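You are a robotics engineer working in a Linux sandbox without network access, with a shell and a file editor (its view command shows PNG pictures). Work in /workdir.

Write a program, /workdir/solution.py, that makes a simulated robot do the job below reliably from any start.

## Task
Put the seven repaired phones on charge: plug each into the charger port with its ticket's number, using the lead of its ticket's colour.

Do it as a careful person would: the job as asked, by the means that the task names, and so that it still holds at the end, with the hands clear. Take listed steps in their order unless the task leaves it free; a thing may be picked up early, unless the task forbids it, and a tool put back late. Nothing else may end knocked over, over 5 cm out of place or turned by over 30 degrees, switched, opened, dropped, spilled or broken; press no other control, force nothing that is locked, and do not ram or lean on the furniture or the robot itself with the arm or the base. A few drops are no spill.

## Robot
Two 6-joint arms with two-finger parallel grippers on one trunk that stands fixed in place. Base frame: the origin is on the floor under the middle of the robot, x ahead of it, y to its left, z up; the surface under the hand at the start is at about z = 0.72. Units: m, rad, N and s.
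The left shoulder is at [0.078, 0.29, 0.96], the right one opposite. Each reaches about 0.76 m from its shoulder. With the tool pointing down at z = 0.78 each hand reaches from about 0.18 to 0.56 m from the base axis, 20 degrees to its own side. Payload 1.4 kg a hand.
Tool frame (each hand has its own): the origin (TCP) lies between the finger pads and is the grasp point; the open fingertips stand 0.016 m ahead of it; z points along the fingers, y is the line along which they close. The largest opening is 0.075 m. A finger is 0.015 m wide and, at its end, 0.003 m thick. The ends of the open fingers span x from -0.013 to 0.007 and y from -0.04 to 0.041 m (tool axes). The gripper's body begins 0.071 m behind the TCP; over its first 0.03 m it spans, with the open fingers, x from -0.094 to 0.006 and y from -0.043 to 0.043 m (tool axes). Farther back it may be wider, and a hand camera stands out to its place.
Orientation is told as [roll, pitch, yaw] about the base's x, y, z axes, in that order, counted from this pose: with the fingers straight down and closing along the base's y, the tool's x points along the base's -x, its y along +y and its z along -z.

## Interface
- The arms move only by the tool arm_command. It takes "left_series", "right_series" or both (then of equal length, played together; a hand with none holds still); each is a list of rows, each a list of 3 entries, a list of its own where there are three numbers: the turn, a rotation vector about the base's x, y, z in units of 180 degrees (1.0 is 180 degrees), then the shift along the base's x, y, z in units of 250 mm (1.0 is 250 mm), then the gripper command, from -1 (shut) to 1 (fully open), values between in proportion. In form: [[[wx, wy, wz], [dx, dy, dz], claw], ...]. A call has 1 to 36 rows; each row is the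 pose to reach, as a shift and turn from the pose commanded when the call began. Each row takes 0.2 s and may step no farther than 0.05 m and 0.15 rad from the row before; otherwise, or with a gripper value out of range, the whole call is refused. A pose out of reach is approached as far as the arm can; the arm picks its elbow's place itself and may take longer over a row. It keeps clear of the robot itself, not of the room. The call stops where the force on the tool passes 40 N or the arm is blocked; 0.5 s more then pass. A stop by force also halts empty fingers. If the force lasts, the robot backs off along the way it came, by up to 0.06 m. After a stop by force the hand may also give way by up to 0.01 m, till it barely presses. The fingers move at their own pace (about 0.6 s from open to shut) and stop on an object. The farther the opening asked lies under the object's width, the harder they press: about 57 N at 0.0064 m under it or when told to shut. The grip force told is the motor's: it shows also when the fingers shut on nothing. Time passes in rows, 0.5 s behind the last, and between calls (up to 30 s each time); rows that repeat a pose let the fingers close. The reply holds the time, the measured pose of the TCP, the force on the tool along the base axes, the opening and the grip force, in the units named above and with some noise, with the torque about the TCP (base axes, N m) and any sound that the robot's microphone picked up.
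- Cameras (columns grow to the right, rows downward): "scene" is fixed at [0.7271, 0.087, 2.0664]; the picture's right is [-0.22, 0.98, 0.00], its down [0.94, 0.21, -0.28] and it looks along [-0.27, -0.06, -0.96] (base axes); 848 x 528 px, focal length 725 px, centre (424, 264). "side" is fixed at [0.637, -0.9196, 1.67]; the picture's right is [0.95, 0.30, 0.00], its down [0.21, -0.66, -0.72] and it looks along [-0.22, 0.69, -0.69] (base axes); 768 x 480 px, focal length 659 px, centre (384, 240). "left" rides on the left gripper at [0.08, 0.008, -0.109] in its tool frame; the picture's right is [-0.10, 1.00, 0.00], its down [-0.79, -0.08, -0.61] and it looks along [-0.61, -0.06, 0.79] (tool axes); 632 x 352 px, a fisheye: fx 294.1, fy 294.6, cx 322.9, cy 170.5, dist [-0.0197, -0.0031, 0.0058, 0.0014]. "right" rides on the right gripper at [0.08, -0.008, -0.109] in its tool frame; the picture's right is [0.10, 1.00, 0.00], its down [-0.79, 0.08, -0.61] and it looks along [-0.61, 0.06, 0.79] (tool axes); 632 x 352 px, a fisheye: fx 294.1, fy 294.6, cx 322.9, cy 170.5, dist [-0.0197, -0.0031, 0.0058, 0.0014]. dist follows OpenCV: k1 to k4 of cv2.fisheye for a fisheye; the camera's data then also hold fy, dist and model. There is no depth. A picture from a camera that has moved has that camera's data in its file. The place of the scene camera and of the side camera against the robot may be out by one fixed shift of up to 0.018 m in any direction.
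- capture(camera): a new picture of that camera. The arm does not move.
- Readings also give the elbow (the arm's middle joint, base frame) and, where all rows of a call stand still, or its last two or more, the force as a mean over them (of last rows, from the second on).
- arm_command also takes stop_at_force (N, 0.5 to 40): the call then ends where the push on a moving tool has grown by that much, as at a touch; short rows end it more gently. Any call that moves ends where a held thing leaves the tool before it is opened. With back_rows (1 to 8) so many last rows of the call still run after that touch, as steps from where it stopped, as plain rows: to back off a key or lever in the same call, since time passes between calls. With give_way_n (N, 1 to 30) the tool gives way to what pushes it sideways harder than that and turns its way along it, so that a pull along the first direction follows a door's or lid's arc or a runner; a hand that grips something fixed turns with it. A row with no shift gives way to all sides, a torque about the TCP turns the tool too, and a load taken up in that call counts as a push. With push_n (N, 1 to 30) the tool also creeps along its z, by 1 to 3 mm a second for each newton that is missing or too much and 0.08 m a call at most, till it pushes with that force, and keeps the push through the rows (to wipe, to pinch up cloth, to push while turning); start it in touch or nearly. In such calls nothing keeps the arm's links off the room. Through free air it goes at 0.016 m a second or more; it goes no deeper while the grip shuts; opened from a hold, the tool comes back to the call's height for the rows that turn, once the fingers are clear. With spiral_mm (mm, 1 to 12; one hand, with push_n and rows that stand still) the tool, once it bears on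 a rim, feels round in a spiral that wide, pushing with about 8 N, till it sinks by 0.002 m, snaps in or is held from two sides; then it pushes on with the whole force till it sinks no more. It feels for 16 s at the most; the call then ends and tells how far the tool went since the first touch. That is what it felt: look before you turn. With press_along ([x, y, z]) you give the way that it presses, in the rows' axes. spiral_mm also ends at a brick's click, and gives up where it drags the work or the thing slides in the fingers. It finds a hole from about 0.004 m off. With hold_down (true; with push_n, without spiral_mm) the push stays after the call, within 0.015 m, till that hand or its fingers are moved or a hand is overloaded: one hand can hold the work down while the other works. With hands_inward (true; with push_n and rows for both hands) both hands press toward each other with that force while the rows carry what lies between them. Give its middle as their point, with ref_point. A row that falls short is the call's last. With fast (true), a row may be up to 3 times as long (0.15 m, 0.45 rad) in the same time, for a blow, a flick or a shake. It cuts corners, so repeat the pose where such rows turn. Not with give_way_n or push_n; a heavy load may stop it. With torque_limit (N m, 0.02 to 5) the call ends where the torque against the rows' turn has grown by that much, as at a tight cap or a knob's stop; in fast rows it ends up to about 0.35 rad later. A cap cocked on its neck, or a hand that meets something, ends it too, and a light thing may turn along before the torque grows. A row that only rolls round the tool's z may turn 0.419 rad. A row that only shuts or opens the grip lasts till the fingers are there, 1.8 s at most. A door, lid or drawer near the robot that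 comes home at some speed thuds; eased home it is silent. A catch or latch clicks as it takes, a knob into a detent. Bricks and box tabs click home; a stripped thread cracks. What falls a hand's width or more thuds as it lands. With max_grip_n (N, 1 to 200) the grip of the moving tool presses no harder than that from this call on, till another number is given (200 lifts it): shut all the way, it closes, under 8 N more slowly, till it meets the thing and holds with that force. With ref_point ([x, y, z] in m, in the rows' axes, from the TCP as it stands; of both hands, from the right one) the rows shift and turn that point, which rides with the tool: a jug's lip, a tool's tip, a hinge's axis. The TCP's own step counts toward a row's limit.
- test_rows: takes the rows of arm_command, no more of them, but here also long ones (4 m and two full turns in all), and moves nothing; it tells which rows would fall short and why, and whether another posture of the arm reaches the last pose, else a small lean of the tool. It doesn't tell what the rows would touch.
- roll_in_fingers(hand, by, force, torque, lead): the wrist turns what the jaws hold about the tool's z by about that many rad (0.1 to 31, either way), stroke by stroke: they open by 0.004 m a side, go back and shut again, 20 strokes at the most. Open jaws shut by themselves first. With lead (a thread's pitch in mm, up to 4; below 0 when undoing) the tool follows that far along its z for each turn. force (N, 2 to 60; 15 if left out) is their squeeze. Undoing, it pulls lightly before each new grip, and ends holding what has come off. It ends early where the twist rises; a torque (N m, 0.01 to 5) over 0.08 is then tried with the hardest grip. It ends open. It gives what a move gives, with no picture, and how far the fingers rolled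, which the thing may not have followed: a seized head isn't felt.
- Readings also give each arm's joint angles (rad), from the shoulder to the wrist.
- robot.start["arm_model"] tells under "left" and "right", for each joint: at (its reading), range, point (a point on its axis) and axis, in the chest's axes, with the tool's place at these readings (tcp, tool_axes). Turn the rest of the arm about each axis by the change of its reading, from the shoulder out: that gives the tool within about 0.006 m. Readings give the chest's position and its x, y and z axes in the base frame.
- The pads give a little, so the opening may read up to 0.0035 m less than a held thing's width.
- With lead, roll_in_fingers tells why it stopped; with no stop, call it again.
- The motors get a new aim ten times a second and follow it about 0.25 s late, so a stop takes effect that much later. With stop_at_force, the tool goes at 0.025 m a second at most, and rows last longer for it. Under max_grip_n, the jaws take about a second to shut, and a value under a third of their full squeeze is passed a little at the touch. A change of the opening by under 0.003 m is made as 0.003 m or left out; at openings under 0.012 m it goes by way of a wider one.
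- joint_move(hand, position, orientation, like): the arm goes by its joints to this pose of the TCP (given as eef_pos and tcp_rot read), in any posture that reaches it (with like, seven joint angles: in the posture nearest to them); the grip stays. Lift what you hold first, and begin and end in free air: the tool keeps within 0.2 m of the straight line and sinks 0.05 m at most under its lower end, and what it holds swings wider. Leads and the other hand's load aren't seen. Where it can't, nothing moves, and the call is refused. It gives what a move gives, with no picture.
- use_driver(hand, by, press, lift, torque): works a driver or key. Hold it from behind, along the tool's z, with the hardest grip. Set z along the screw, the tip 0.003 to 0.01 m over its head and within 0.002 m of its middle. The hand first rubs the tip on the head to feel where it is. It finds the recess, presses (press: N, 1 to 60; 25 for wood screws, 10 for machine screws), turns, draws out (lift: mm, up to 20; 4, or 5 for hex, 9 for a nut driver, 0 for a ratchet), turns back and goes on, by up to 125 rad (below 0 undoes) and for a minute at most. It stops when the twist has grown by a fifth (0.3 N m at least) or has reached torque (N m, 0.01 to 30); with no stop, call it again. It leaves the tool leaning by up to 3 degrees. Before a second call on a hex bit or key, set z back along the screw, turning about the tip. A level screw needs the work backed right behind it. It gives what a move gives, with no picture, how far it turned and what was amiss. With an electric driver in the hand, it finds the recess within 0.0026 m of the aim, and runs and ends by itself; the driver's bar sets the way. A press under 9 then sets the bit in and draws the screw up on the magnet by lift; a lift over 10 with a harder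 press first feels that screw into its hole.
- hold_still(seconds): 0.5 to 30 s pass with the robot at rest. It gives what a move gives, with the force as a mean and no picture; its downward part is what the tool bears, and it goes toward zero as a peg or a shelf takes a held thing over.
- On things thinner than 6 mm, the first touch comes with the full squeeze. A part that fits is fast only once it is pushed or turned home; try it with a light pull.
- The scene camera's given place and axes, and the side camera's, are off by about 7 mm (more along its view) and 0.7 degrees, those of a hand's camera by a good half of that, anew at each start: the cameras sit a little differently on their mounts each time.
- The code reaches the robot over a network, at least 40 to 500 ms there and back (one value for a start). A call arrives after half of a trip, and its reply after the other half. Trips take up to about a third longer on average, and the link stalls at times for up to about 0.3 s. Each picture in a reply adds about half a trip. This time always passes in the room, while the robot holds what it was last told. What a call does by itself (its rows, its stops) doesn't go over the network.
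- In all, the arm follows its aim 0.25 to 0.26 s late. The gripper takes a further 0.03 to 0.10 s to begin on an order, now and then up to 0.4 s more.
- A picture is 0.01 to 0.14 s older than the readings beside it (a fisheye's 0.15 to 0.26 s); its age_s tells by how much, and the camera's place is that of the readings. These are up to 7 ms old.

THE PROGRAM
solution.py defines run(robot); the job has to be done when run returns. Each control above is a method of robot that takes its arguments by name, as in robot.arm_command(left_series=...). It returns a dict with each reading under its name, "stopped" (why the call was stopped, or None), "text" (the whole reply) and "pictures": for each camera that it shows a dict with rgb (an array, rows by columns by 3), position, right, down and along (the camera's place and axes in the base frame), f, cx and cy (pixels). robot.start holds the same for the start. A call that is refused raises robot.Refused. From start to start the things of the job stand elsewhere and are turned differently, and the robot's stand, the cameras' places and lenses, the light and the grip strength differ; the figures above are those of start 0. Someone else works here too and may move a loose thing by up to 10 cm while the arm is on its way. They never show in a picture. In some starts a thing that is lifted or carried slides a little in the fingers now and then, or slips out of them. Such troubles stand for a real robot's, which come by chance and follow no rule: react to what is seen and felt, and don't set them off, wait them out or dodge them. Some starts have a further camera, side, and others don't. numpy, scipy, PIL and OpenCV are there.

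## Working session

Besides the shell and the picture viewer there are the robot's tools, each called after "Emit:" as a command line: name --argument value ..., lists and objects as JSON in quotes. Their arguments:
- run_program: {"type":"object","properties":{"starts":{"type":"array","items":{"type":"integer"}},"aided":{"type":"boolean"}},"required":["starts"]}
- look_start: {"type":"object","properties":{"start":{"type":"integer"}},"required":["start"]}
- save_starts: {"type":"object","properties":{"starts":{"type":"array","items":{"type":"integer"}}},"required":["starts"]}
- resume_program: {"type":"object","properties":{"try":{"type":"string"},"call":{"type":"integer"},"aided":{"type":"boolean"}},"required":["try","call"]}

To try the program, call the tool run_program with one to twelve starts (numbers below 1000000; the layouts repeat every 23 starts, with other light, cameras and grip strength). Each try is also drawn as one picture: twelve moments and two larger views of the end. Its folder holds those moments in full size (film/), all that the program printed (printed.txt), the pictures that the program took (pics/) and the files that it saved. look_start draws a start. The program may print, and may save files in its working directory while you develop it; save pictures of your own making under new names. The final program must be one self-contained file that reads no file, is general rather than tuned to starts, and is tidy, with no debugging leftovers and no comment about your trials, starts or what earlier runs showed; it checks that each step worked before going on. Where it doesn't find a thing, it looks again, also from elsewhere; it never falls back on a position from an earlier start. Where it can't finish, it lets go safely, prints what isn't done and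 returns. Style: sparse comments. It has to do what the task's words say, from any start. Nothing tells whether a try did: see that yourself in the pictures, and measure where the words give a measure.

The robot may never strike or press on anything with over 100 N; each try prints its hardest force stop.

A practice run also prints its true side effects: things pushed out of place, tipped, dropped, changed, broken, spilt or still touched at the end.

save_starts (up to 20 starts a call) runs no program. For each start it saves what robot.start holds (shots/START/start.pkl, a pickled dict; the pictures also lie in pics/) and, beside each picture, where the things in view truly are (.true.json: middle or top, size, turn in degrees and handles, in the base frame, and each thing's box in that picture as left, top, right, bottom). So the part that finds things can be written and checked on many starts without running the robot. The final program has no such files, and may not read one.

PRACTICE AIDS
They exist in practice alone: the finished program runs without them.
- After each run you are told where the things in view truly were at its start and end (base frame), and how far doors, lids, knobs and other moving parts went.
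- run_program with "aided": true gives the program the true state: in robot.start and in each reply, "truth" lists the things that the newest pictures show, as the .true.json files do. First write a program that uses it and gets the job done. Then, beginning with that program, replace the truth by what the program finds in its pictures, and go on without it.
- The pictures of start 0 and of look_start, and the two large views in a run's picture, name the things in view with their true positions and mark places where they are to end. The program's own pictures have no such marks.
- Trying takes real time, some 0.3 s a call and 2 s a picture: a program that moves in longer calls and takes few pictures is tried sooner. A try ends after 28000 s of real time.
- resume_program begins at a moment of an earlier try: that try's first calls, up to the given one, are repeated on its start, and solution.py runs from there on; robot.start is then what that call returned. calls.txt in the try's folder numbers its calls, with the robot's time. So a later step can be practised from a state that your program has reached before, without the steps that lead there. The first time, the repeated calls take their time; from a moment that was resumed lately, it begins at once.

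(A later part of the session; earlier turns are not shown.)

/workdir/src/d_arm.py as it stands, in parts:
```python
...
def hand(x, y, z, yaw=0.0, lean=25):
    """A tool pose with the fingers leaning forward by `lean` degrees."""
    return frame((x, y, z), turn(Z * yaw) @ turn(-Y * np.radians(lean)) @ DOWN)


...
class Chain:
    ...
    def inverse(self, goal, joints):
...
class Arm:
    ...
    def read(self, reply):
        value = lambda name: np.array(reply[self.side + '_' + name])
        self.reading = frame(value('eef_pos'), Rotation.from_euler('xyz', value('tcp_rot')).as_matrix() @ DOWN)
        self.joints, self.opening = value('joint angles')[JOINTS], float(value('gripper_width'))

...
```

```bash
cd /workdir; cat src/g_job.py
```

```text
# ---------------------------------------------------------------- looking and moving about

LOOKOUTS = ((-0.07, 0.25, 0.21, 25), (-0.19, 0.30, 0.17, 15), (-0.19, 0.09, 0.17, 15))
FURTHER_LOOKOUTS = ((-0.12, 0.04, 0.15, 0), (-0.12, 0.18, 0.15, 0), (-0.12, 0.33, 0.15, 0),
                    (-0.2, 0.33, 0.2, -12), (-0.2, 0.1, 0.2, -12))
PARKING = {'left': 0.47, 'right': -0.43}


class Observer:
    """Moves the hands about and keeps the bench up to date with what their cameras show."""

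    def __init__(self, robot):
        self.calibration = Calibration()
        self.arms = [Arm(robot, side, self.calibration) for side in SIDES]
        self.bench = Bench(self.arms)
        self.edges = rack_edges([0] * 7)

    def make_way(self, arm):
        for other in self.arms:
            park = hand(0.26, self.calibration.rack[1, 3] + PARKING[other.side], 0.98, lean=10)
            if other is not arm and norm(gap(park, other.reading)[3:]) > 0.03:
                other.play([shifted(other.reading, Z * max(0, 0.86 - other.reading[2, 3])), park], 0.04, rest=0)

    def follow(self, arm, route, goal, **pace):
        """To the goal by way of the route, as far as that is within reach and clear of the robot's body."""
        cameras = [apply(self.calibration.rack @ pose, arm.mount[:3, 3]) for pose in route]
        route = [shifted(pose, X * max(0, BODY_FRONT - x) * (z < BODY_TOP)) for pose, (x, _, z) in zip(route, cameras)]
        arm.move(*(pose for pose in route if arm.room(pose) > 0), goal, **pace)

    def travel(self, arm, goal, height=TRAVEL_HEIGHT, **pace):
        start, end = (shifted(pose, Z * max(0, height - pose[2, 3])) for pose in (arm.pose, goal))
        way = gap(end, start)
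        shares = np.linspace(0, 1, 7) if norm(way[3:5]) > 0.03 else []
        self.follow(arm, [nudged(start, share * way) for share in shares], goal, **pace)

    def look(self, arm):
        rgb, fingers = arm.picture(), finger_mask(arm.lens, arm.mount, arm.opening)
        hidden, expected = grown(fingers, 3), self.calibration.tool(arm) @ arm.mount
        bare = np.ones(len(self.edges.points), bool)
        for key in self.bench.seated:
            bare &= norm(self.edges.points - self.bench.ports[key], axis=1) > 0.015
        edges = Edges(*(column[bare] for column in self.edges))
        for spread, reach in (((0.008, 0.003), 6), ((0.03, 0.01), 16)):
            fit = track_rack(arm.lens, grey_of(rgb), expected, edges, hidden, spread, reach)
            if fit.share > 0.5:
                self.calibration.update(arm, fit)
                arm.correction = gap(fit.pose @ inv(arm.mount), self.calibration.tool(arm))
                break
        view = View(arm.lens, rgb, arm.pose @ arm.mount, fingers)
        note('look', arm.side, fit.matched, fit.share, gap(fit.pose, expected) * 1e3, view=view, arm=arm)  #D
        return view

    def look_from(self, arm, x, y, z, lean):
        """A view from about there, or from as near as the arm gets."""
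        self.make_way(arm)
        y = np.clip(y, arm.range[0] + 0.02, arm.range[1] - 0.02)
        poses = [hand(x + ahead, y, z, lean=lean) for ahead in np.arange(0, 0.15, 0.02)]
        arm.set_jaws(FULL_OPENING)
        with suppress(Trouble):
            self.travel(arm, next(filter(arm.can_reach, poses), poses[0]))
        return self.look(arm)

    def look_out(self, arm, lookout):
        x, y, z, lean = lookout
        return self.look_from(arm, x, 0.03 + SIDES[arm.side] * y, z, lean)

    def arm_for(self, y):
        return self.arms[bool(y < 0.02)]

    def look_down_on(self, point):
        return self.look_from(self.arm_for(point[1]), min(point[0], 0) - 0.04, point[1], 0.11, 0)

    def locate_rack(self):
        for arm in self.arms:
            for x, y, z in ((0.38, 0.19, 0.93), (0.33, 0.12, 0.97), (0.43, 0.26, 0.95)):
                arm.play([hand(x, y * SIDES[arm.side], z)])
                grey = grey_of(arm.picture())
                arm.find_mount()
                hidden = grown(finger_mask(arm.lens, arm.mount, arm.opening), 3)
                fit = find_rack(arm.lens, grey, arm.reading @ arm.mount, self.edges, hidden)
                note('rack', fit.matched, fit.share)  #D
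                if fit.matched > 100 and fit.share > 0.65:
                    self.calibration.update(arm, fit)
                    break
            else:
                raise Trouble('the rack was not found')

    def survey(self):
        views, tickets = [], []
        for arm in self.arms:
            views += [self.look_out(arm, lookout) for lookout in LOOKOUTS]
            arm.find_mount()
        for slot in range(7):
            ticket = self.read_ticket(slot, views, tickets)
            tickets.append(ticket)
            self.bench.ports[ticket.colour, WIDE] = charger_port(ticket.number)
            self.bench.ports[ticket.colour, NARROW] = phone_port(slot)
        note('tickets', [(t.colour, int(t.number)) for t in tickets], 'rack', self.calibration.rack[:2, 3])  #D
        self.edges = rack_edges([ticket.skew for ticket in tickets])
        for colour in COLOURS:
            self.note_plugs(colour, views)
        for key in self.bench.ports:
            if key not in self.bench.loose:
                self.bench.guess(key, self.bench.place(twin(key)))
                self.search(key, 6)

    def read_ticket(self, slot, views, others):
        for x, z in ((-0.04, 0.15), (-0.08, 0.12), (-0.02, 0.19), (None, None)):
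            readings = [ticket for ticket in (read_ticket(view, slot) for view in views) if ticket and all(
                ticket.colour != other.colour and ticket.number != other.number for other in others)]
            if readings:
                return max(readings, key=lambda ticket: ticket.clarity)
            if x is not None:
                views = [self.look_from(self.arm_for(PHONE_Y[slot]), x, PHONE_Y[slot], z, WORKING_LEAN)]
        raise Trouble('a ticket could not be read')

    def sightings(self, colour, views):
        """The places where something like a loose plug of this colour shows, each with its fits and their weights."""
        bench, places = self.bench, []
        taken = [seated_pose(bench.ports[key], key[1])[:3, 3] for key in bench.seated if key[0] == colour]
        for view in views:
            for fits in view.plugs(colour):
                best = min(fits, key=lambda plug: plug.misfit)
                point = best.pose[:3, 3]
                ray = view.pose[:3, 3] - point
                if (best.seen < 0.45 or ray[2] < 0.33 * norm(ray)
                        or any(norm(np.cross(seat - point, ray)) < 0.022 * norm(ray) for seat in taken)
                        or colour == 'white' and apply(self.calibration.rack, point)[0] < BODY_FRONT):
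                    continue
                place = next((place for place in places if norm(place[0][1][0].pose[:3, 3] - point) < 0.015), None)
                if place is None:
                    places.append(place := [])
                place.append((best.seen / (ray @ ray), fits))
        return places

    def note_plugs(self, colour, views, leeway=0.04):
        """Updates where this lead's loose plugs lie; tells the kinds that were seen.

        A poor fit, as of a tilted plug, counts only within `leeway` of where that plug last was."""
        keys = [(colour, kind) for kind in KINDS if (colour, kind) not in self.bench.seated]
        places = self.sightings(colour, views)
        merit, best = np.zeros((len(places), len(keys))), {}
        for (i, place), (k, key) in itertools.product(enumerate(places), enumerate(keys)):
            fits = [(weight * np.exp(-10 * fits[key[1] is NARROW].misfit), fits[key[1] is NARROW]) for weight, fits in place]
            best[i, k] = plug = max(fits, key=lambda fit: fit[0])[1]
            moved = norm(plug.pose[:2, 3] - self.bench.place(key))
            if plug.misfit < (0.55 if moved < leeway else 0.2):
                merit[i, k] = sum(fit[0] for fit in fits) * (1 + closeness(moved, 0.03))
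        seen = [best[pair] for pair in zip(*linear_sum_assignment(-merit)) if merit[pair] > 0]
        for plug in seen:
            self.bench.loose[plug[:2]] = plug
            note('plug', colour, plug.kind.name, plug.pose[:2, 3], np.degrees(heading(plug.pose)), plug.misfit, plug.seen, len(places))  #D
        return [plug.kind for plug in seen]

    def search(self, key, looks):
        """Looks for a plug from more and more places, the nearest first; tells whether it was found."""
        (colour, kind), last = key, self.bench.place(key)
        lookouts = sorted(itertools.product(self.arms, LOOKOUTS + FURTHER_LOOKOUTS),
                          key=lambda item: abs(SIDES[item[0].side] * item[1][1] - last[1]))
        views = [self.look_down_on(last)]
        for arm, lookout in lookouts[:looks]:
            if kind in self.note_plugs(colour, views[-1:]):
                return True
            views.append(self.look_out(arm, lookout))
        return kind in self.note_plugs(colour, views, leeway=0.3)

    def how_far_out(self, view, key):
        """How far a plug stands out from its seat; infinite if it isn't at its port."""
        home = seated_pose(self.bench.ports[key], key[1])
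        plug = view.fit_plug(*key, home, ((X * MM,), ()), raised=True)
        note('seat', key[0], key[1].name, gap(plug.pose, home)[3:], plug.misfit, plug.seen)  #D
        return home[0, 3] - plug.pose[0, 3] if plug.misfit < 0.35 else np.inf


# ---------------------------------------------------------------- the job

ROUNDS, TURNS_PER_LEAD = 4, 16
SEATED_WITHIN = 4 * MM


class Blocked(Trouble):
    """The plug can't be taken by its body where it lies."""


class Job(Observer):
    def __init__(self, robot):
        super().__init__(robot)
        self.turns, self.misses = Counter(), Counter()

    def pick(self, key, grip):
        """Shuts the fingers on the rear of a plug; does nothing if it no longer lies as planned."""
        (colour, kind), arm = key, grip.arm
        planned = self.bench.loose[key].pose
        self.make_way(arm)
        arm.set_jaws(kind.width + 14 * MM)
        hovers = [grip_pose(planned, kind, grip, along, 0.05) for along in (-0.03, -0.015, 0)]
        self.travel(arm, next(filter(arm.can_reach, hovers), hovers[-1]))
        if kind not in self.note_plugs(colour, [self.look(arm)]):
            if not self.search(key, 2 + self.turns[colour] // 2):
                raise Blocked('it was not found')
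            return None
        plug = self.bench.loose[key]
        change = gap(plug.pose, planned)
        if norm(change[3:]) > 0.025 or abs(change[2]) > 0.4 or not can_work_at(arm, grip_pose(plug.pose, kind, grip)):
            return None
        self.travel(arm, grip_pose(plug.pose, kind, grip, lift=0.018), 0.05)
        view = self.look(arm)
        plug, reverse = (view.fit_plug(colour, kind, plug.pose @ flat(0, 0, 0, yaw)) for yaw in (0, np.pi))
        note('close', plug.misfit, reverse.misfit, plug.seen)  #D
        if plug.misfit > min(0.55, reverse.misfit + 0.02):
            self.bench.loose[key] = min(plug, reverse, key=lambda fit: fit.misfit)
            return None
        self.close_on(grip, plug, self.opening_for(view, plug, grip))
        if not 4.6 * MM < arm.opening < WIDE.width + 0.5 * MM:
            raise Trouble('the fingers did not close on it alone')
        return plug

    def opening_for(self, view, plug, grip):
        """The opening with which the fingertips come down beside the plug, and on no other lead."""
        foot = flat(*plug.pose[:2, 3], 0, heading(plug.pose) + np.pi * grip.backwards)
        xs, options = (INSET - plug.kind.length / 2) / MM + np.arange(-2, 12), []
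        for spare in (14, 8):
            half = (plug.kind.width / MM + spare) / 2
            under, between = half + np.arange(-1, 5), np.arange(-half, half + 1)
            clutter = view.clutter(foot, xs, np.r_[under, -under]) + view.clutter(foot, xs, between, plug.colour)
            options.append((clutter - 0.003 * spare, 2 * half * MM))
        note('clutter', np.array(options)[:, 0] * 100)  #D
        if min(options)[0] > 0.1 and self.misses['blocked', plug[:2]] % 3 < 2:
            raise Blocked('a lead lies in the way')
        return min(options)[1]

    def close_on(self, grip, thing, opening):
        arm = grip.arm
        if abs(opening - arm.opening) > 3 * MM:
            arm.work_jaws(opening)
        arm.play([arm.command_for(grip_pose(thing.pose, thing.kind, grip, lift=-3 * MM))], stride=0.006)
        note('down', gap(arm.pose, grip_pose(thing.pose, thing.kind, grip)) * 1e3)  #D
        arm.work_jaws(0)
        note('width', arm.opening)  #D

    def take_up(self, plug, grip):
        """Measures how the plug sits in the fingers and lifts it; tells whether it sits fit for its port."""
        arm, kind = grip.arm, plug.kind
        lying = centred(inv(arm.pose) @ plug.pose)
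        view = self.look(arm)
        height, guess = fingertip_height(arm.pose), arm.pose @ lying
        guess = flat(*guess[:2, 3], kind.height / 2 + (height if height < 1.8 * MM else 0), heading(guess))
        plug = view.fit_plug(plug.colour, kind, guess, ((guess[:3, 0] * MM,), ()), raised=True)
        inset = apply(inv(plug.pose) @ arm.pose, FINGER_TIP)[0] + kind.length / 2
        arm.held = plug._replace(pose=centred(inv(arm.pose) @ (plug.pose if plug.misfit < 0.35 else guess)))
        covered = view.clutter(plug.pose, np.arange(0, 30), np.arange(-8, 9), plug.colour) > 0.06
        note('held', height * 1e3, inset * 1e3, gap(plug.pose, guess)[3:], plug.misfit, plug.seen, covered)  #D
        self.lift(arm, -0.025 * covered * guess[:3, 0])
        return (plug.misfit < 0.35 and -3 * MM < inset < (6.2 if kind is WIDE else 9) * MM
                and abs(arm.opening - (kind.width - 0.7 * MM)) < 1.2 * MM)

    def lift(self, arm, draw):
        """Draws what is held out from under other leads, then raises it."""
        route = [pose for pose in (shifted(arm.pose, Z * 3 * MM + draw * share) for share in (0, 0.5, 1))
                 if can_work_at(arm, pose)] or [arm.pose]
        arm.move(*route, shifted(route[-1], Z * (CARRY_HEIGHT - route[-1][2, 3])), stride=0.012, rest=0)

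    def tug(self, key):
        """Takes the lead by its cable and so brings a plug that can't be gripped into the open."""
        colour, kind = key
        point = self.bench.place(key)
        anchors = [self.bench.ports[twin(key)]] if twin(key) in self.bench.seated else []
        strands = [strand for strand in self.look_down_on(point).strands(colour, point)
                   if all(norm(strand.pose[:3, 3] - anchor) > 0.09 for anchor in anchors)]
        arms = sorted(self.arms, key=lambda arm: arm is not self.arm_for(point[1]))
        choices = ((strand, grip) for strand in strands[3 * (self.misses['tug', key] % 4):] or strands
                   for grip in itertools.islice(grips(arms, strand, (12, 0, -10, 25)), 1))
        self.misses['tug', key] += 1
        strand, grip = next(choices, (None, None))
        if strand is None:
            self.search(key, 16)
            return
        arm, reach = grip.arm, np.clip(strand.distance, 0.02, 0.06)
        note('== tug', colour, kind.name, arm.side, grip.lean, grip.backwards, strand.pose[:2, 3], strand.distance, len(strands))  #D
        self.make_way(arm)
        arm.set_jaws(14 * MM)
        self.travel(arm, grip_pose(strand.pose, CABLE, grip, lift=0.03))
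        changes = [gap(seen.pose, strand.pose) for seen in self.look(arm).strands(colour, strand.pose[:2, 3])]
        change = min(changes, key=lambda change: norm(change[3:]), default=np.ones(6))
        if norm(change[3:]) < 0.02:
            strand = strand._replace(pose=nudged(strand.pose, np.r_[0, 0, np.arctan(np.tan(change[2])), change[3:]]))
        self.close_on(grip, strand, 14 * MM)
        if not 1.2 * MM < arm.opening < 7.5 * MM:
            raise Trouble('the fingers did not close on its cable alone')
        end = strand.pose @ flat(reach, 0, 1.5 * MM)
        arm.held = Plug(colour, kind, inv(arm.pose) @ end, 0.0, 0.0)
        self.lift(arm, -0.045 * end[:3, 0])
        self.put_down(arm, (RESTING_X, np.clip((arm.pose @ arm.held.pose)[1, 3], -0.36, 0.38)))
        self.misses['tug', key] -= 1

    def carry(self, arm, goal, overshoot=0.0):
        other = twin(arm.held[:2])
        route = arch(arm.pose @ arm.held.pose, goal, self.bench.place(other), other in self.bench.seated, overshoot)
        self.follow(arm, [pose @ inv(arm.held.pose) for pose in route], goal @ inv(arm.held.pose))

    def put_down(self, arm, wish):
        """Lays the held plug on a free spot near the wish."""
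        held = arm.held
        spots = self.bench.resting_spots(arm, held, wish)
        self.carry(arm, shifted(clearest(spots, arm, held), Z * 0.04), overshoot=0.03)
        view = self.look(arm)
        spot = clearest(spots, arm, held, view.clutter)
        note('put', spot[:2, 3], 'wish', np.array(wish), np.degrees(heading(spot)))  #D
        tool = spot @ inv(held.pose)
        self.travel(arm, shifted(tool, Z * 0.012), CARRY_HEIGHT, rest=0)
        arm.play([arm.command_for(shifted(tool, -Z * MM))], stride=0.006)
        self.bench.loose[held[:2]] = held._replace(pose=spot)
        self.let_go(arm, 14 * MM)

    def let_go(self, arm, spare):
        arm.held = None
        arm.work_jaws(min(arm.opening + spare, FULL_OPENING))
        here = arm.pose
        back = -0.025 * X * (here[0, 3] > -0.06)
        self.follow(arm, [shifted(here, Z * 0.02 + back / 5)], shifted(here, Z * max(0.03, 0.075 - here[2, 3]) + back),
                    stride=0.015)

    def check_hold(self, arm):
        """Looks at the held plug and follows a small slide in the fingers."""
        view, held = self.look(arm), arm.held
        guess = arm.pose @ held.pose
        across = np.cross(guess[:3, 3] - view.pose[:3, 3], guess[:3, 1])
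        shifts = (across / norm(across) * MM,)
        plug = view.fit_plug(held.colour, held.kind, guess, (shifts, ()), raised=True)
        pitched = view.fit_plug(held.colour, held.kind, guess, (shifts, (guess[:3, 1] / 20,)), raised=True)
        slide, pitch = norm(gap(plug.pose, guess)[3:]), np.degrees(gap(pitched.pose, guess)[1])
        note('hold', arm.opening, gap(plug.pose, guess)[3:], plug.misfit, plug.seen, 'pitch', pitch, pitched.misfit)  #D
        if plug.misfit > 0.4 or slide > 3 * MM or not -6 < pitch < 13:
            raise Trouble('it slid in the fingers')
        if slide > 0.6 * MM:
            arm.held = plug._replace(pose=centred(inv(arm.pose) @ plug.pose))

    def plug_in(self, arm):
        key = arm.held[:2]
        port = self.bench.ports[key]
        for _ in range(2):
            self.check_hold(arm)
            if Insertion(arm, port).run():
                break
            arm.move(Insertion(arm, port).tool_at(-X * STANDOFF), stride=0.01)
        else:
            raise Trouble('it would not go into its port')
        arm.play([arm.reading], rest=0)
        self.bench.seat(key)
        self.let_go(arm, 8 * MM)

    def make_move(self, move):
        """Tells whether this end has come to its target."""
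        key, arm = move.key, move.grip.arm
        note('== move', key[0], key[1].name, arm.side, move.grip.lean, move.grip.backwards, move.spot and np.array(move.spot), move.last)  #D
        plug = self.pick(key, move.grip)
        if plug is None:
            note('moved')  #D
            self.misses[key] += 0.4
            return False
        fit = self.take_up(plug, move.grip)
        self.misses[key] = 0
        if move.spot is not None:
            self.put_down(arm, move.spot)
        elif fit:
            self.carry(arm, frame(self.bench.ports[key] - X * STANDOFF - tip_of(key[1])))
            self.plug_in(arm)
        else:
            raise Trouble('it sits badly in the fingers')
        return move.last

    def recover(self):
        """Lays down what is still held and lifts the hands clear."""
        for arm in self.arms:
            if arm.held:
                key, place = arm.held[:2], (arm.pose @ arm.held.pose)[:2, 3]
                self.bench.guess(key, place)
                with suppress(Trouble):
                    if arm.opening > 1.2 * MM:
                        arm.move(shifted(arm.pose, X * min(0, -0.05 - place[0])), stride=0.01, rest=0)
                        self.put_down(arm, (RESTING_X, place[1]))
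            if arm.held or arm.pose[2, 3] < 0.04:
                with suppress(Trouble):
                    self.let_go(arm, 10 * MM)

    def run_errand(self, colour, targets):
        note('#### errand', colour, list(targets.values()))  #D
        while targets and self.turns[colour] < TURNS_PER_LEAD:
            self.turns[colour] += 1
            keys = [(colour, kind) for kind in targets]
            key = next((key for key in keys if self.misses[key] >= 2 or not any(grips(self.arms, self.bench.loose[key]))), None)
            try:
                if key:
                    self.misses[key] = 0
                    self.tug(key)
                else:
                    move = self.bench.next_move(colour, targets)
                    key = move.key
                    if self.make_move(move):
                        del targets[key[1]]
            except Trouble as trouble:
                note('!! TROUBLE', key[0], key[1].name, trouble)  #D
                self.misses[key] += 2 if isinstance(trouble, Blocked) else 1
                self.misses['blocked', key] += isinstance(trouble, Blocked)
                self.recover()
                if key in self.bench.seated:
                    del targets[key[1]]

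    def plug_in_again(self, key, out):
        """Takes hold of a plug that stands out from its port, draws it out and puts it in anew."""
        (_, kind), port = key, self.bench.ports[key]
        arm = next((arm for arm in self.arms if can_insert(arm, kind, port)), self.arm_for(port[1]))
        tool = shifted(grip_at_port(arm, kind, port), -X * out)
        self.make_way(arm)
        arm.set_jaws(kind.width + 8 * MM)
        self.travel(arm, shifted(tool, Z * 0.025))
        self.look(arm)
        arm.move(tool, stride=0.006)
        arm.work_jaws(0)
        place = shifted(seated_pose(port, kind), -X * out)
        arm.held = Plug(*key, centred(inv(arm.pose) @ place), 0.0, 0.0)
        arm.move(Insertion(arm, port).tool_at(-X * STANDOFF), stride=0.005)
        self.plug_in(arm)

    def inspect(self):
        """Looks at every plug that was put in; tells whether all of them are still seated."""
        view, all_seated = None, True
        for key in sorted(self.bench.seated, key=lambda key: self.bench.ports[key][1]):
            port = self.bench.ports[key]
            out = self.how_far_out(view, key) if view and abs(view.pose[1, 3] - port[1]) < 0.09 else np.inf
            for x, y, z in ((-0.06, 0.03, 0.11), (-0.04, 0, 0.08), (-0.03, -0.02, 0.12)):
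                if out > SEATED_WITHIN:
                    view = self.look_from(self.arm_for(port[1]), x, port[1] + y, z, WORKING_LEAN)
                    out = min(out, self.how_far_out(view, key))
            if out > SEATED_WITHIN:
                note('== unseated', key[0], key[1].name, out)  #D
                view, all_seated = None, False
                self.bench.guess(key, port[:2] - (0.06, 0))
                if out < key[1].shell + 3 * MM:
                    with suppress(Trouble):
                        self.plug_in_again(key, out)
                    self.recover()
        return all_seated

    def unfinished(self):
        return [colour for colour in COLOURS if any((colour, kind) not in self.bench.seated for kind in KINDS)]

    def work(self):
        self.locate_rack()
        self.survey()
        for _ in range(ROUNDS):
            self.turns.clear()
            while colours := [colour for colour in self.unfinished() if self.turns[colour] < TURNS_PER_LEAD]:
                self.run_errand(*self.bench.next_errand(colours))
            if self.inspect() and not self.unfinished():
                break
        self.make_way(None)
```

View /workdir/start0/pics/000_scene.png

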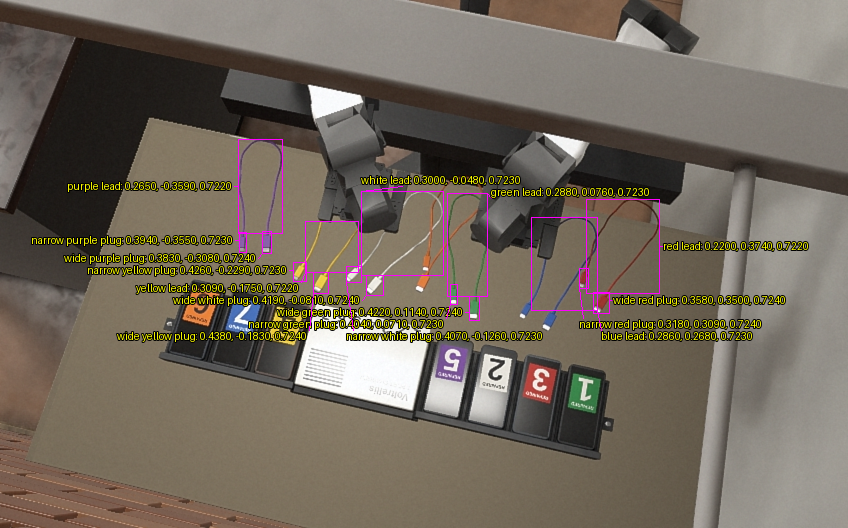

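View /workdir/start0/pics/000_side.png

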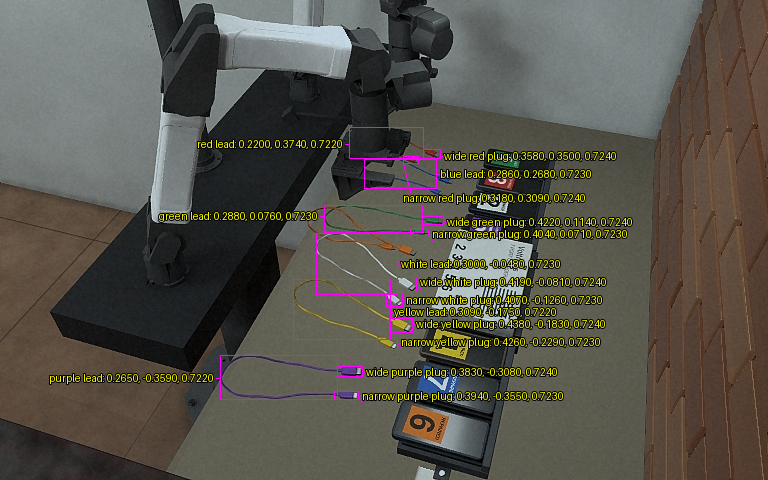

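```bash
cd /workdir; cat dev/load.py dev/raw.py dev/vn.py; ls shots | head -50; ls runs/017_start0 runs/017_start0/film; python3 - <<'E'
import pickle,numpy as np
np.set_printoptions(precision=3,suppress=True,linewidth=200)
s=pickle.load(open('shots/0/start.pkl','rb'))
for side in('left','right'):
    m=s['arm_model'][side]
    for k in m: print(side,k,np.array(m[k]).tolist() if k in('at','tcp') else '\n'+str(np.array(m[k])))
E
```

```text
import pickle,glob,time,sys
for f in sorted(glob.glob('/workdir/src/[a-y]_*.py')): exec(compile(open(f).read(),f,'exec'))
np.set_printoptions(precision=3,suppress=True,linewidth=170)
def frames(run):
    last=None; out=[]
    for tag,r in pickle.load(open(run+'/log.pkl','rb')):
        if 'left_eef_pos' in r: last=r
        for c,p in r.get('pictures',{}).items():
            if c in('left','right'): out.append((tag,c,p,last,r.get('truth')))
    return out
def draw_plug(im,view,p,sc=1,col=(0,255,0)):
    for s in [plug_solids(p.kind)[k] for k in (0,2,3)]:
        uv=(view.project(apply(p.pose,s))+.5)*sc-.5
        cv2.polylines(im,[cv2.convexHull((uv*16).astype(np.int32))],True,col,1,cv2.LINE_AA,4)
# raw.py out cols scale run calls... : whole looks, turned so that the rack is on top
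import sys
exec(open('/workdir/dev/vn.py').read().split("if __name__")[0])
ims=[]
for a in sys.argv[4:]:
    if a.startswith('runs'): V=views_of(a); continue
    c=min(V,key=lambda k:abs(k-int(a))); im=cv2.resize(V[c]['rgb'][290::-1,-40:40:-1,::-1].copy(),None,fx=float(sys.argv[3]),fy=float(sys.argv[3]),interpolation=cv2.INTER_AREA)
    cv2.putText(im,str(c),(3,14),0,.5,(0,255,255),1); ims.append(im)
cv2.imwrite(sys.argv[1],tile(ims,int(sys.argv[2])))
# vn.py run out scale cols w h calls...   : crops of looks round the fingertips with the model drawn in
import sys,json
exec(open('/workdir/dev/load.py').read())
def lens_of(run,side):
    j=json.load(open(run+'/pics/000_%s.json'%side)); j['rgb']=np.zeros((352,632,3),np.uint8); return Lens(j)
def views_of(run):
    L={s:lens_of(run,s) for s in SIDES}; out={}
    for r in pickle.load(open(run+'/notes.pkl','rb')):
        if 'jpg' in r:
            r['rgb']=cv2.imdecode(r['jpg'],1); r['lens']=L[r['side']]; out[r['call']]=r
    return out
def view_of(r): return View(r['lens'],r['rgb'],r['pose'],finger_mask(r['lens'],r['mount'],r['opening']))
KN={'wide':WIDE,'narrow':NARROW}
def crop(r,sc,w,h,draw=True,at=None,gamma=.8):
    lens=r['lens']; c=lens.project(r['mount'],MM*np.array([-8,0,26.])) if at is None else at
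    x0,y0=int(np.clip(c[0]-w/2,0,632-w)),int(np.clip(c[1]-h/2,0,352-h))
    im=cv2.resize(r['rgb'][y0:y0+h,x0:x0+w,::-1].copy(),None,fx=sc,fy=sc,interpolation=cv2.INTER_CUBIC)
    im=(255*(im/255.)**gamma).astype(np.uint8)
    P=lambda p:((lens.project(r['pose'],p)-[x0,y0]+.5)*sc-.5)
    if draw:
        if r['held']:
            tool=r['pose']@inv(r['mount']); k=KN[r['held'][1]]
            for s in [plug_solids(k)[i] for i in (1,3)]:
                cv2.polylines(im,[cv2.convexHull((P(apply(tool@r['held'][2],s))*16).astype(np.int32))],True,(255,0,255),1,cv2.LINE_AA,4)
        for k in range(7):
            for m,a,b in ((charger_port(k+1),6.75,2.87),(phone_port(k),4.3,1.2)):
                cv2.polylines(im,[(P(m+MM*np.array([(0,a,b),(0,-a,b),(0,-a,-b),(0,a,-b)]))*16).astype(np.int32)],True,(0,255,0),1,cv2.LINE_AA,4)
    cv2.putText(im,str(r['call']),(3,14),0,.5,(0,255,255),1)
    return im
def tile(ims,cols):
    while len(ims)%cols: ims.append(ims[0]*0)
    return np.vstack([np.hstack(ims[k:k+cols]) for k in range(0,len(ims),cols)])
if __name__=='__main__':
    out,sc,cols,w,h=sys.argv[1],float(sys.argv[2]),int(sys.argv[3]),int(sys.argv[4]),int(sys.argv[5]); ims=[]
    for a in sys.argv[6:]:
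        if a.startswith('runs'): V=views_of(a); continue
        ims.append(crop(V[min(V,key=lambda k:abs(k-.1-int(a.rstrip('n'))))],sc,w,h,not a.endswith('n')))
    cv2.imwrite(out,tile(ims,cols))
0
1
10
11
12
13
14
15
16
17
18
19
2
20
21
22
3
4
5
6
7
8
9
runs/017_start0:
calls.txt
film
film.png
notes.pkl
notes.txt
pics
printed.txt
solution.py

runs/017_start0/film:
00_0s.png
01_92s.png
02_207s.png
03_507s.png
04_867s.png
05_1202s.png
06_1642s.png
07_2255s.png
08_2924s.png
09_3595s.png
10_4204s.png
11_4696s.png
left at [0.49707, 0.19548, 0.0, 1.64846, 1.29416, 1.57516, 0.4955]
left range 
[[-2.583  3.019]
 [-1.536  2.059]
 [ 0.     0.   ]
 [ 0.035  3.054]
 [-1.536  1.536]
 [ 0.035  3.107]
 [-2.059  2.059]]
left point 
[[ 0.06   0.3   -0.041]
 [ 0.078  0.29   0.   ]
 [ 0.078  0.29   0.   ]
 [ 0.123  0.266  0.259]
 [ 0.344  0.146  0.251]
 [ 0.379  0.127  0.177]
 [ 0.345  0.146  0.141]]
left axis 
[[ 0.     0.    -1.   ]
 [ 0.477  0.879  0.   ]
 [ 0.     0.     0.   ]
 [ 0.477  0.879  0.   ]
 [ 0.477  0.879  0.   ]
 [ 0.879 -0.477  0.004]
 [-0.005 -0.002  1.   ]]
left slides 
[False False False False False False False]
left tcp [0.3013, 0.1461, 0.0102]
left tool_axes 
[[-1.     0.002 -0.005]
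 [ 0.002  1.     0.002]
 [ 0.005  0.002 -1.   ]]
right at [0.58957, 0.35587, 0.0, 1.44478, 1.34094, 1.5769, 0.58434]
right range 
[[-2.583  3.019]
 [-1.536  2.059]
 [ 0.     0.   ]
 [ 0.035  3.054]
 [-1.536  1.536]
 [ 0.035  3.107]
 [-2.059  2.059]]
right point 
[[ 0.06  -0.3   -0.041]
 [ 0.077 -0.289  0.   ]
 [ 0.077 -0.289  0.   ]
 [ 0.153 -0.238  0.247]
 [ 0.363 -0.098  0.25 ]
 [ 0.396 -0.075  0.176]
 [ 0.363 -0.098  0.141]]
right axis 
[[ 0.     0.     1.   ]
 [-0.556  0.831  0.   ]
 [ 0.     0.     0.   ]
 [-0.556  0.831  0.   ]
 [-0.556  0.831  0.   ]
 [-0.831 -0.556 -0.   ]
 [ 0.003 -0.005 -1.   ]]
right slides 
[False False False False False False False]
right tcp [0.3193, -0.0986, 0.0096]
right tool_axes 
[[-1.    -0.005 -0.003]
 [-0.005  1.    -0.005]
 [ 0.003 -0.005 -1.   ]]
```

```bash
cd /workdir; cat > dev/hi.py <<'E'
exec(open('/workdir/dev/load.py').read())
s=pickle.load(open('shots/0/start.pkl','rb'))
ch=Chain(s['arm_model']['left'],np.array(s['chest position']))
def room(p):
    j,m=ch.inverse(p,ch.home); lo,hi=ch.limits.T
    if m>1e-3: return -1,j
    return min((j-lo).min(),(hi-j).min(),j[2]-.35),j
ys=np.arange(-.25,.51,.05)
print('            ',' '.join('%5.2f'%y for y in ys))
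for z in (.48,.40,.3,.2):
  for x in (.26,.32,.38,.44,.5):
    row=[]
    for y in ys:
        ok=[l for l in range(25,111,10) if room(hand(x,y,.72+z,0,l))[0]>.05]
        row.append('%2d-%-2d'%(min(ok),min(99,max(ok))) if ok else '  .  ')
    print('z%.2f x%.2f '%(z,x),' '.join(row))
E
python3 dev/hi.py; grep -h STOP runs/017_start*/notes.txt | sed 's/^[0-9]* //; s/[0-9.]\+/N/g' | cut -c1-220 | sort | uniq -c | sort -rn | head -12
python3 - <<'E'
import json,glob,numpy as np
xs=[]
for d in range(23):
    t=json.load(open(glob.glob('/workdir/shots/%d/pics/*scene.true.json'%d)[0]))
    if d==0: print(str(t)[:1500])
E
```

```text
             -0.25 -0.20 -0.15 -0.10 -0.05 -0.00  0.05  0.10  0.15  0.20  0.25  0.30  0.35  0.40  0.45  0.50
z0.48 x0.26    .     .   95-95 85-95 75-95 75-95 65-95 65-95 55-99 55-99 55-99 45-99 55-99 55-99 55-99 65-95
z0.48 x0.32    .   95-99 85-99 75-99 75-99 65-99 55-99 55-99 55-99 45-99 45-99 45-99 45-99 45-99 55-99 55-99
z0.48 x0.38    .   95-99 85-99 75-99 75-99 65-99 55-99 55-99 45-99 45-99 45-99 45-99 45-99 45-99 45-99 55-99
z0.48 x0.44    .   105-99 85-99 85-99 75-99 65-99 55-99 55-99 55-99 45-99 45-99 45-99 45-99 45-99 55-99 55-99
z0.48 x0.50    .     .   95-99 85-99 75-99 75-99 65-99 65-99 55-99 55-99 55-99 55-99 55-99 55-99 55-99 65-99
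z0.40 x0.26  95-95 85-95 75-85 65-85 55-85 45-95 45-95 35-95 35-95 35-99 35-99 35-95 35-99 35-99 35-95 35-95
z0.40 x0.32  95-99 85-95 75-95 65-95 55-95 45-95 35-95 35-99 35-99 25-99 25-99 25-99 25-99 25-99 35-99 35-99
z0.40 x0.38  95-99 85-99 75-99 65-99 55-99 45-99 35-99 35-99 35-99 35-99 25-99 25-99 25-99 35-99 35-99 35-99
z0.40 x0.44    .   85-99 75-99 65-99 55-99 45-99 45-99 35-99 35-99 35-99 35-99 35-99 35-99 35-99 35-99 35-99
z0.40 x0.50    .   95-99 85-99 75-99 65-99 55-99 55-99 45-99 45-99 35-99 35-99 35-99 35-99 35-99 45-99 45-99
z0.30 x0.26    .   75-85 55-85 35-85 25-85 25-85 25-85 25-85 25-85 25-85 25-85 25-75 25-85 25-85 25-85 25-85
z0.30 x0.32  85-95 75-95 55-95 35-95 25-95 25-95 25-95 25-95 25-95 25-85 25-85 25-85 25-85 25-85 25-95 25-95
z0.30 x0.38  85-99 75-95 55-95 45-95 35-95 25-95 25-95 25-95 25-95 25-95 25-95 25-95 25-95 25-95 25-95 25-95
z0.30 x0.44  95-99 75-99 65-99 55-95 35-95 25-95 25-95 25-95 25-95 25-95 25-95 25-95 25-95 25-95 25-95 25-95
z0.30 x0.50    .   85-99 75-99 55-99 45-99 45-99 35-95 25-95 25-95 25-95 25-95 25-95 25-95 25-95 25-95 25-95
z0.20 x0.26  85-85 45-85 25-85 25-85 25-85 25-85 25-85 25-85 25-75 25-65 25-65 25-65 25-65 25-65 25-75 25-85
z0.20 x0.32  75-95 55-95 25-85 25-85 25-85 25-85 25-85 25-85 25-75 25-65 25-65 25-65 25-65 25-65 25-75 25-85
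z0.20 x0.38  75-99 55-95 35-95 25-95 25-85 25-85 25-85 25-85 25-85 25-75 25-75 25-75 25-75 25-75 25-85 25-85
z0.20 x0.44  85-95 65-99 45-95 35-95 25-95 25-85 25-85 25-85 25-85 25-85 25-85 25-85 25-85 25-85 25-85 25-85
z0.20 x0.50    .   75-99 55-99 45-95 35-95 25-95 25-95 25-85 25-85 25-85 25-85 25-85 25-85 25-85 25-85 25-85
    293 STOP left None ['left hand out of reach, approached as far as the arm can: row N (row N: the arm would meet the other arm; short by N m and N rad)']
    199 STOP right None ['right hand out of reach, approached as far as the arm can: row N (row N: the arm would meet the other arm; short by N m and N rad)']
    127 STOP right None ["right hand out of reach, approached as far as the arm can: row N (row N: the arm would meet the robot's body; short by N m and N rad)"]
     81 STOP right None ['right hand out of reach, approached as far as the arm can: row N (row N: joint N at its end (N is at the shoulder); short by N m and N rad)']
     46 STOP left None ['left hand out of reach, approached as far as the arm can: row N (row N: joint N at its end (N is at the shoulder); short by N m and N rad)']
     32 STOP right None ["right hand out of reach, approached as far as the arm can: row N (row N: the arm can't take that pose from this posture; short by N m and N rad)"]
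     24 STOP left None ["left hand out of reach, approached as far as the arm can: row N (row N: the arm would meet the robot's body; short by N m and N rad)"]
     10 STOP right stopped in row N (right hand): the arm was blocked (arm near the robot's body); the commanded pose is now the measured one []
      9 STOP left stopped in row N (left hand): the force on the tool passed its limit at N N (the readings are from after the stop); the commanded pose is now the mea []
      8 STOP right stopped in row N (right hand): the force on the tool passed its limit at N N (the readings are from after the stop); the commanded pose is now the me []
      8 STOP right stopped in row N (right hand): the force on the tool passed its limit at N N (the readings are from after the stop); the commanded pose is now the m []
      6 STOP right stopped in row N (right hand): the arm was blocked; the commanded pose is now the measured one []
{'time_s': 0.0, 'things': [{'name': 'green lead', 'centre': [0.288, 0.076, 0.723], 'corners': [[0.401, 0.112, 0.724], [0.21, 0.093, 0.722], [0.208, 0.037, 0.722], [0.386, 0.067, 0.723]], 'top_z': 0.725, 'box': [447, 193, 487, 296]}, {'name': 'wide green plug', 'centre': [0.422, 0.114, 0.724], 'size': [0.016, 0.008, 0.044], 'yaw': -84.0, 'tilt': 90, 'foot_top_z': [0.72, 0.728], 'box': [469, 296, 479, 320]}, {'name': 'narrow green plug', 'centre': [0.404, 0.071, 0.723], 'size': [0.012, 0.007, 0.038], 'yaw': -79.0, 'tilt': 90, 'foot_top_z': [0.72, 0.727], 'box': [450, 284, 457, 304]}, {'name': 'red lead', 'centre': [0.22, 0.374, 0.722], 'corners': [[0.167, 0.434, 0.721], [0.135, 0.375, 0.72], [0.3, 0.311, 0.726], [0.338, 0.358, 0.724]], 'top_z': 0.726, 'box': [586, 199, 659, 293]}, {'name': 'wide red plug', 'centre': [0.358, 0.35, 0.724], 'size': [0.016, 0.008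, 0.044], 'yaw': -112.0, 'tilt': 90, 'foot_top_z': [0.72, 0.728], 'box': [593, 292, 609, 313]}, {'name': 'narrow red plug', 'centre': [0.318, 0.309, 0.724], 'size': [0.012, 0.007, 0.038], 'yaw': -98.0, 'tilt': 86, 'foot_top_z': [0.72, 0.729], 'box': [579, 268, 588, 288]}, {'name': 'white lead', 'centre': [0.3, -0.048, 0.723], 'corners': [[0.238, 0.01, 0.725], [0.216, -0.041, 0.724], [0.391, -0.117, 0.723], [0.4, -0.072, 0.724]], 'top_z': 0.725, 'box': [361, 191, 443, 275]}, {'name': 'wide white plug', 'centre': [0.419, -0.081, 0.724], 'size': [0.016, 0.008, 0.044], 'yaw': -115.0, 'tilt': 90, 'foot_top_z': [0.72, 0.728], 'bo
```

```bash
cd /workdir; ls runs/017_start0/pics | head -20; ls runs/017_start0/pics | wc -l; head -c 1500 runs/017_start0/calls.txt | cut -c1-200; cat dev/tr.py; cat dev/x3.py; du -sh runs; df -h . | tail -1; python3 - <<'E'
import pickle
print([ (d, 'side' in pickle.load(open('/workdir/shots/%d/start.pkl'%d,'rb'))['pictures']) for d in range(23)])
E
```

```text
000_left.json
000_left.png
000_right.json
000_right.png
000_scene.json
000_scene.png
000_side.json
000_side.png
002_left.json
002_left.png
004_right.json
004_right.png
008_left.json
008_left.png
011_left.json
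011_left.png
013_left.json
013_left.png
017_right.json
017_right.png
1266
1 2.0 s arm_command
2 2.2 s capture
3 4.8 s arm_command
4 5.0 s capture
5 8.4 s arm_command
6 11.2 s arm_command
7 11.4 s capture
8 14.4 s arm_command
9 14.6 s capture
10 18.9 s arm_command
11 19.1 s capture
12 22.3 s arm_command
13 26.2 s arm_command
14 26.4 s capture
15 29.4 s arm_command
16 29.6 s capture
17 33.8 s arm_command
18 34.0 s capture
19 46.1 s arm_command
20 46.3 s capture
21 49.5 s arm_command
22 49.7 s capture
23 52.0 s arm_command
24 53.9 s arm_command
25 54.1 s capture
26 56.7 s arm_command
27 61.5 s arm_command
28 61.7 s capture
29 62.9 s arm_command
30 64.6 s arm_command
31 66.5 s arm_command
32 68.7 s arm_command
33 71.4 s arm_command
34 71.6 s capture
35 74.7 s arm_command
36 74.9 s capture
37 77.2 s arm_command
38 79.1 s arm_command
39 79.3 s capture
40 81.5 s arm_command
41 86.7 s arm_command
42 86.9 s capture
43 88.2 s arm_command
44 89.9 s arm_command
45 91.8 s arm_command
46 94.0 s arm_command
47 101.7 s arm_command
48 101.9 s capture
49 103.8 s arm_command
50 104.0 s capture
51 107.2 s arm_command
52 107.3 s capture
53 109.2 s arm_command
54 109.4 s capture
55 111.4 s arm_command
56 111.6 s capture
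57 113.6 s arm_command
58 114.1 s capture
59 118.2 s arm_command
60 123.4 s arm_command
61 123.6 s capture
62 126.0 s arm_command
63 126.3 s capture
64 129.2 s arm_command
65 131.2 s arm_command
66 133.1 s arm_command
67 136.7 s arm_command
68 136.9 s capture
69 138.5 s arm_command
70 140.2 s arm_command
71 142.1 s arm_command
72 144.3 s arm_command
73 1
# truth of the wanted plug at each pick's last look before closing
import sys,pickle,re,numpy as np
lo,hi=0,1e9
for run in sys.argv[1:]:
    if not run.startswith('runs'): lo,hi=map(int,run.split('-')); continue
    L=pickle.load(open(run+'/notes.pkl','rb')); out=[]; cur=None
    for r in L:
        w=r['line'].split()
        if not lo<=r['call']<=hi: continue
        if w[1]=='==': cur=dict(n=r['call'],name='%s %s plug'%(w[4],w[3]),tag=w[3][0].upper()+w[4][0],x='') if w[2]=='move' else None; out+=[cur] if cur else []
        elif cur is None: continue
        elif r.get('truth') and 't' not in cur:
            t=[t for t in r['truth'] if t['name']==cur['name']]
            if t: t=t[0]; cur['t']='z%d-%d p%d'%(t['foot_top_z'][0]*1e3-719.5,t['foot_top_z'][1]*1e3-719.5,90-t['tilt'])
        elif w[1]=='close': cur['x']+=' m%.2f'%float(w[2])
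        elif w[1]=='width': cur['x']+=' w%.1f'%(float(w[2])*1e3)
        elif w[1]=='!!': cur['x']+=' !'+w[-1]
        elif w[1]=='heard:' and 'snap' in r['line']: cur['x']+=' +'
    print(run,' | '.join('%d %s %s%s'%(c['n'],c['tag'],c.get('t',''),c['x']) for c in out if c['x'] and (c.get('t') not in('z0-7 p0','z0-8 p0','z0-6 p0') or '!' in c['x'])))

def run(robot):
    job = Job(robot); job.last_seen = {}
    job.locate_rack(); job.survey()
    key = ('purple', NARROW)
    for _ in range(3):
        grip, direct = job.plan(key)
        if job.pick(key, grip): break
    arm, other = grip.arm, job.arms[0]
    other.move(hand(-0.16, 0.16, 0.24, yaw=-1.3, lean=62))
    top = arm.pose
    def shots(tag):
        note(tag, arm.pose[:3, 3], (arm.pose @ arm.held.pose)[:3, 3] if arm.held else '')
        robot.capture(camera='side'); robot.capture(camera='scene')
        rgb = other.picture()
        note('side', view=View(other.lens, rgb, other.pose @ other.mount, finger_mask(other.lens, other.mount, other.opening)), arm=other)
    shots('start')
    for z in (0.06, 0.12, 0.2, 0.3, 0.38, 0.47):
        arm.move(shifted(top, Z * (z - top[2, 3]))); shots('z %g' % z)
    for y, z in ((0, 0.40), (0.05, 0.33), (0.12, 0.25), (0.18, 0.15), (0.22, 0.06)):
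        arm.move(shifted(top, Y * y + Z * (z - top[2, 3]))); shots('z %g' % z)
2.9G	runs
/dev/vda        252G  4.4G   77G   6% /
[(0, True), (1, True), (2, True), (3, True), (4, True), (5, True), (6, True), (7, True), (8, True), (9, True), (10, True), (11, True), (12, True), (13, True), (14, True), (15, True), (16, True), (17, True), (18, True), (19, True), (20, True), (21, True), (22, True)]
```

```bash
cd /workdir; grep -l "z 0.47" runs/*/notes.txt; r=$(dirname $(grep -l "z 0.47" runs/*/notes.txt | head -1)); grep -E "^[0-9]+ (z|start) " $r/notes.txt; ls $r/pics | grep side.png
```

```text
dirname: missing operand
Try 'dirname --help' for more information.
grep: /notes.txt: No such file or directory
ls: cannot access '/pics': No such file or directory
```

```bash
cd /workdir; grep -l "0.06, 0.12, 0.2, 0.3" runs/*/solution.py; ls runs | sed 's/_.*//' | uniq -c | tr '\n' ' '; ls -t v | head -40 | tr '\n' ' '
```

```text
runs/016_start0/solution.py
      1 003       1 004       1 005       1 006       1 007       1 008       1 009       1 010      12 011       3 012       1 013       1 014       3 015       1 016       6 017 a.png s15.png s14.png s13.png s12.png s11.png s10.png s9.png s8.png s7.png s6.png s5.png s4.png s3.png s2.png s1.png s0.png h2 b.png m1.png m0.png 
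```

```bash
cd /workdir; r=runs/016_start0; tail -30 $r/notes.txt | cut -c1-150; ls $r/pics | grep side.png | tr '\n' ' '; tail -30 $r/solution.py | head -8; grep -n "0.06, 0.12, 0.2, 0.3" -A6 $r/solution.py
```

```text
18 plug orange narrow [-136.7   70.1]mm 9.476 0.1158 0.988 2
18 plug red wide [-133.6  412.4]mm -21.16 0.0151 1 2
18 plug red narrow [-171.9  371.1]mm -8.062 0.01373 1 2
18 plug purple wide [-106.6 -244.1]mm 13.3 0.01518 0.9936 2
18 plug purple narrow [ -94.7 -290.7]mm 12.11 0.01173 0.9994 2
18 plug blue wide [-77.7 321.9]mm -16.84 0.009913 0.9862 2
18 plug blue narrow [-87.4 274.5]mm -20.28 0.01666 1 2
18 plug white wide [-72.2 -18.7]mm -27.04 0.0439 0.9971 3
18 plug white narrow [-83.  -63.9]mm -29.26 0.04318 0.9861 3
20 look right 180 0.8411 [ 0.41 -3.03  2.73 -1.27  0.02  1.5 ]
20 plug purple wide [-106.3 -243.9]mm 13.44 0.02132 1 2
20 plug purple narrow [ -94.5 -290.7]mm 12.49 0.01538 0.999 2
22 look right 142 0.7396 [ 0.63 -1.93 -0.9  -1.   -1.49  0.7 ]
22 touchdown (0, 14, np.float32(0.0)) [np.float32(0.0), np.float32(0.0)]
23 down [-0.49 -2.37 -3.84  0.56 -0.4   2.98] 0.01641
24 width 0.0108
25 look right 123 0.6613 [ 1.96 -1.14  0.52 -0.59 -1.76  1.01]
25 held 0.7539 4.393 [1.1 0.3 0. ]mm 0.01723 0.7943
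26 start [-100.8 -292.2   15.6]mm [ -93.3 -290.4    4. ]mm
29 side
30 z 0.06 [-103.1 -291.8   55.8]mm [ -95.7 -290.1   44. ]mm
33 side
34 z 0.12 [-101.9 -291.8  117.3]mm [ -94.5 -290.1  105.6]mm
37 side
38 z 0.2 [-100.2 -293.1  198.3]mm [ -92.7 -291.4  186.6]mm
41 side
42 z 0.3 [ -99.1 -291.6  301.3]mm [ -91.5 -289.9  289.6]mm
45 side
46 z 0.38 [-101.7 -291.5  380.4]mm [ -94.1 -289.8  368.8]mm
49 side
000_side.png 034_side.png 038_side.png 042_side.png 046_side.png 050_side.png 054_side.png         note('side', view=View(other.lens, rgb, other.pose @ other.mount, finger_mask(other.lens, other.mount, other.opening)), arm=other)
    shots('start')
    for z in (0.06, 0.12, 0.2, 0.3, 0.38, 0.47):
        arm.move(shifted(top, Z * (z - top[2, 3]))); shots('z %g' % z)
    for y, z in ((0, 0.40), (0.05, 0.33), (0.12, 0.25), (0.18, 0.15), (0.22, 0.06)):
        arm.move(shifted(top, Y * y + Z * (z - top[2, 3]))); shots('z %g' % z)

import pickle as _pk, time as _t
1207:    for z in (0.06, 0.12, 0.2, 0.3, 0.38, 0.47):
1208-        arm.move(shifted(top, Z * (z - top[2, 3]))); shots('z %g' % z)
1209-    for y, z in ((0, 0.40), (0.05, 0.33), (0.12, 0.25), (0.18, 0.15), (0.22, 0.06)):
1210-        arm.move(shifted(top, Y * y + Z * (z - top[2, 3]))); shots('z %g' % z)
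1211-
1212-import pickle as _pk, time as _t
1213-_LOG=[]; _N=[0]; _ROBOT=[None]
```

```bash
cd /workdir; python3 - <<'E'
import cv2,numpy as np
ims=[cv2.imread('runs/016_start0/pics/%03d_side.png'%k)[40:440,150:450] for k in (38,42,46,50,54)]
cv2.imwrite('v/a.png',(255*(np.hstack(ims)/255)**.7).astype(np.uint8))
E
```

```text
(no output)
```

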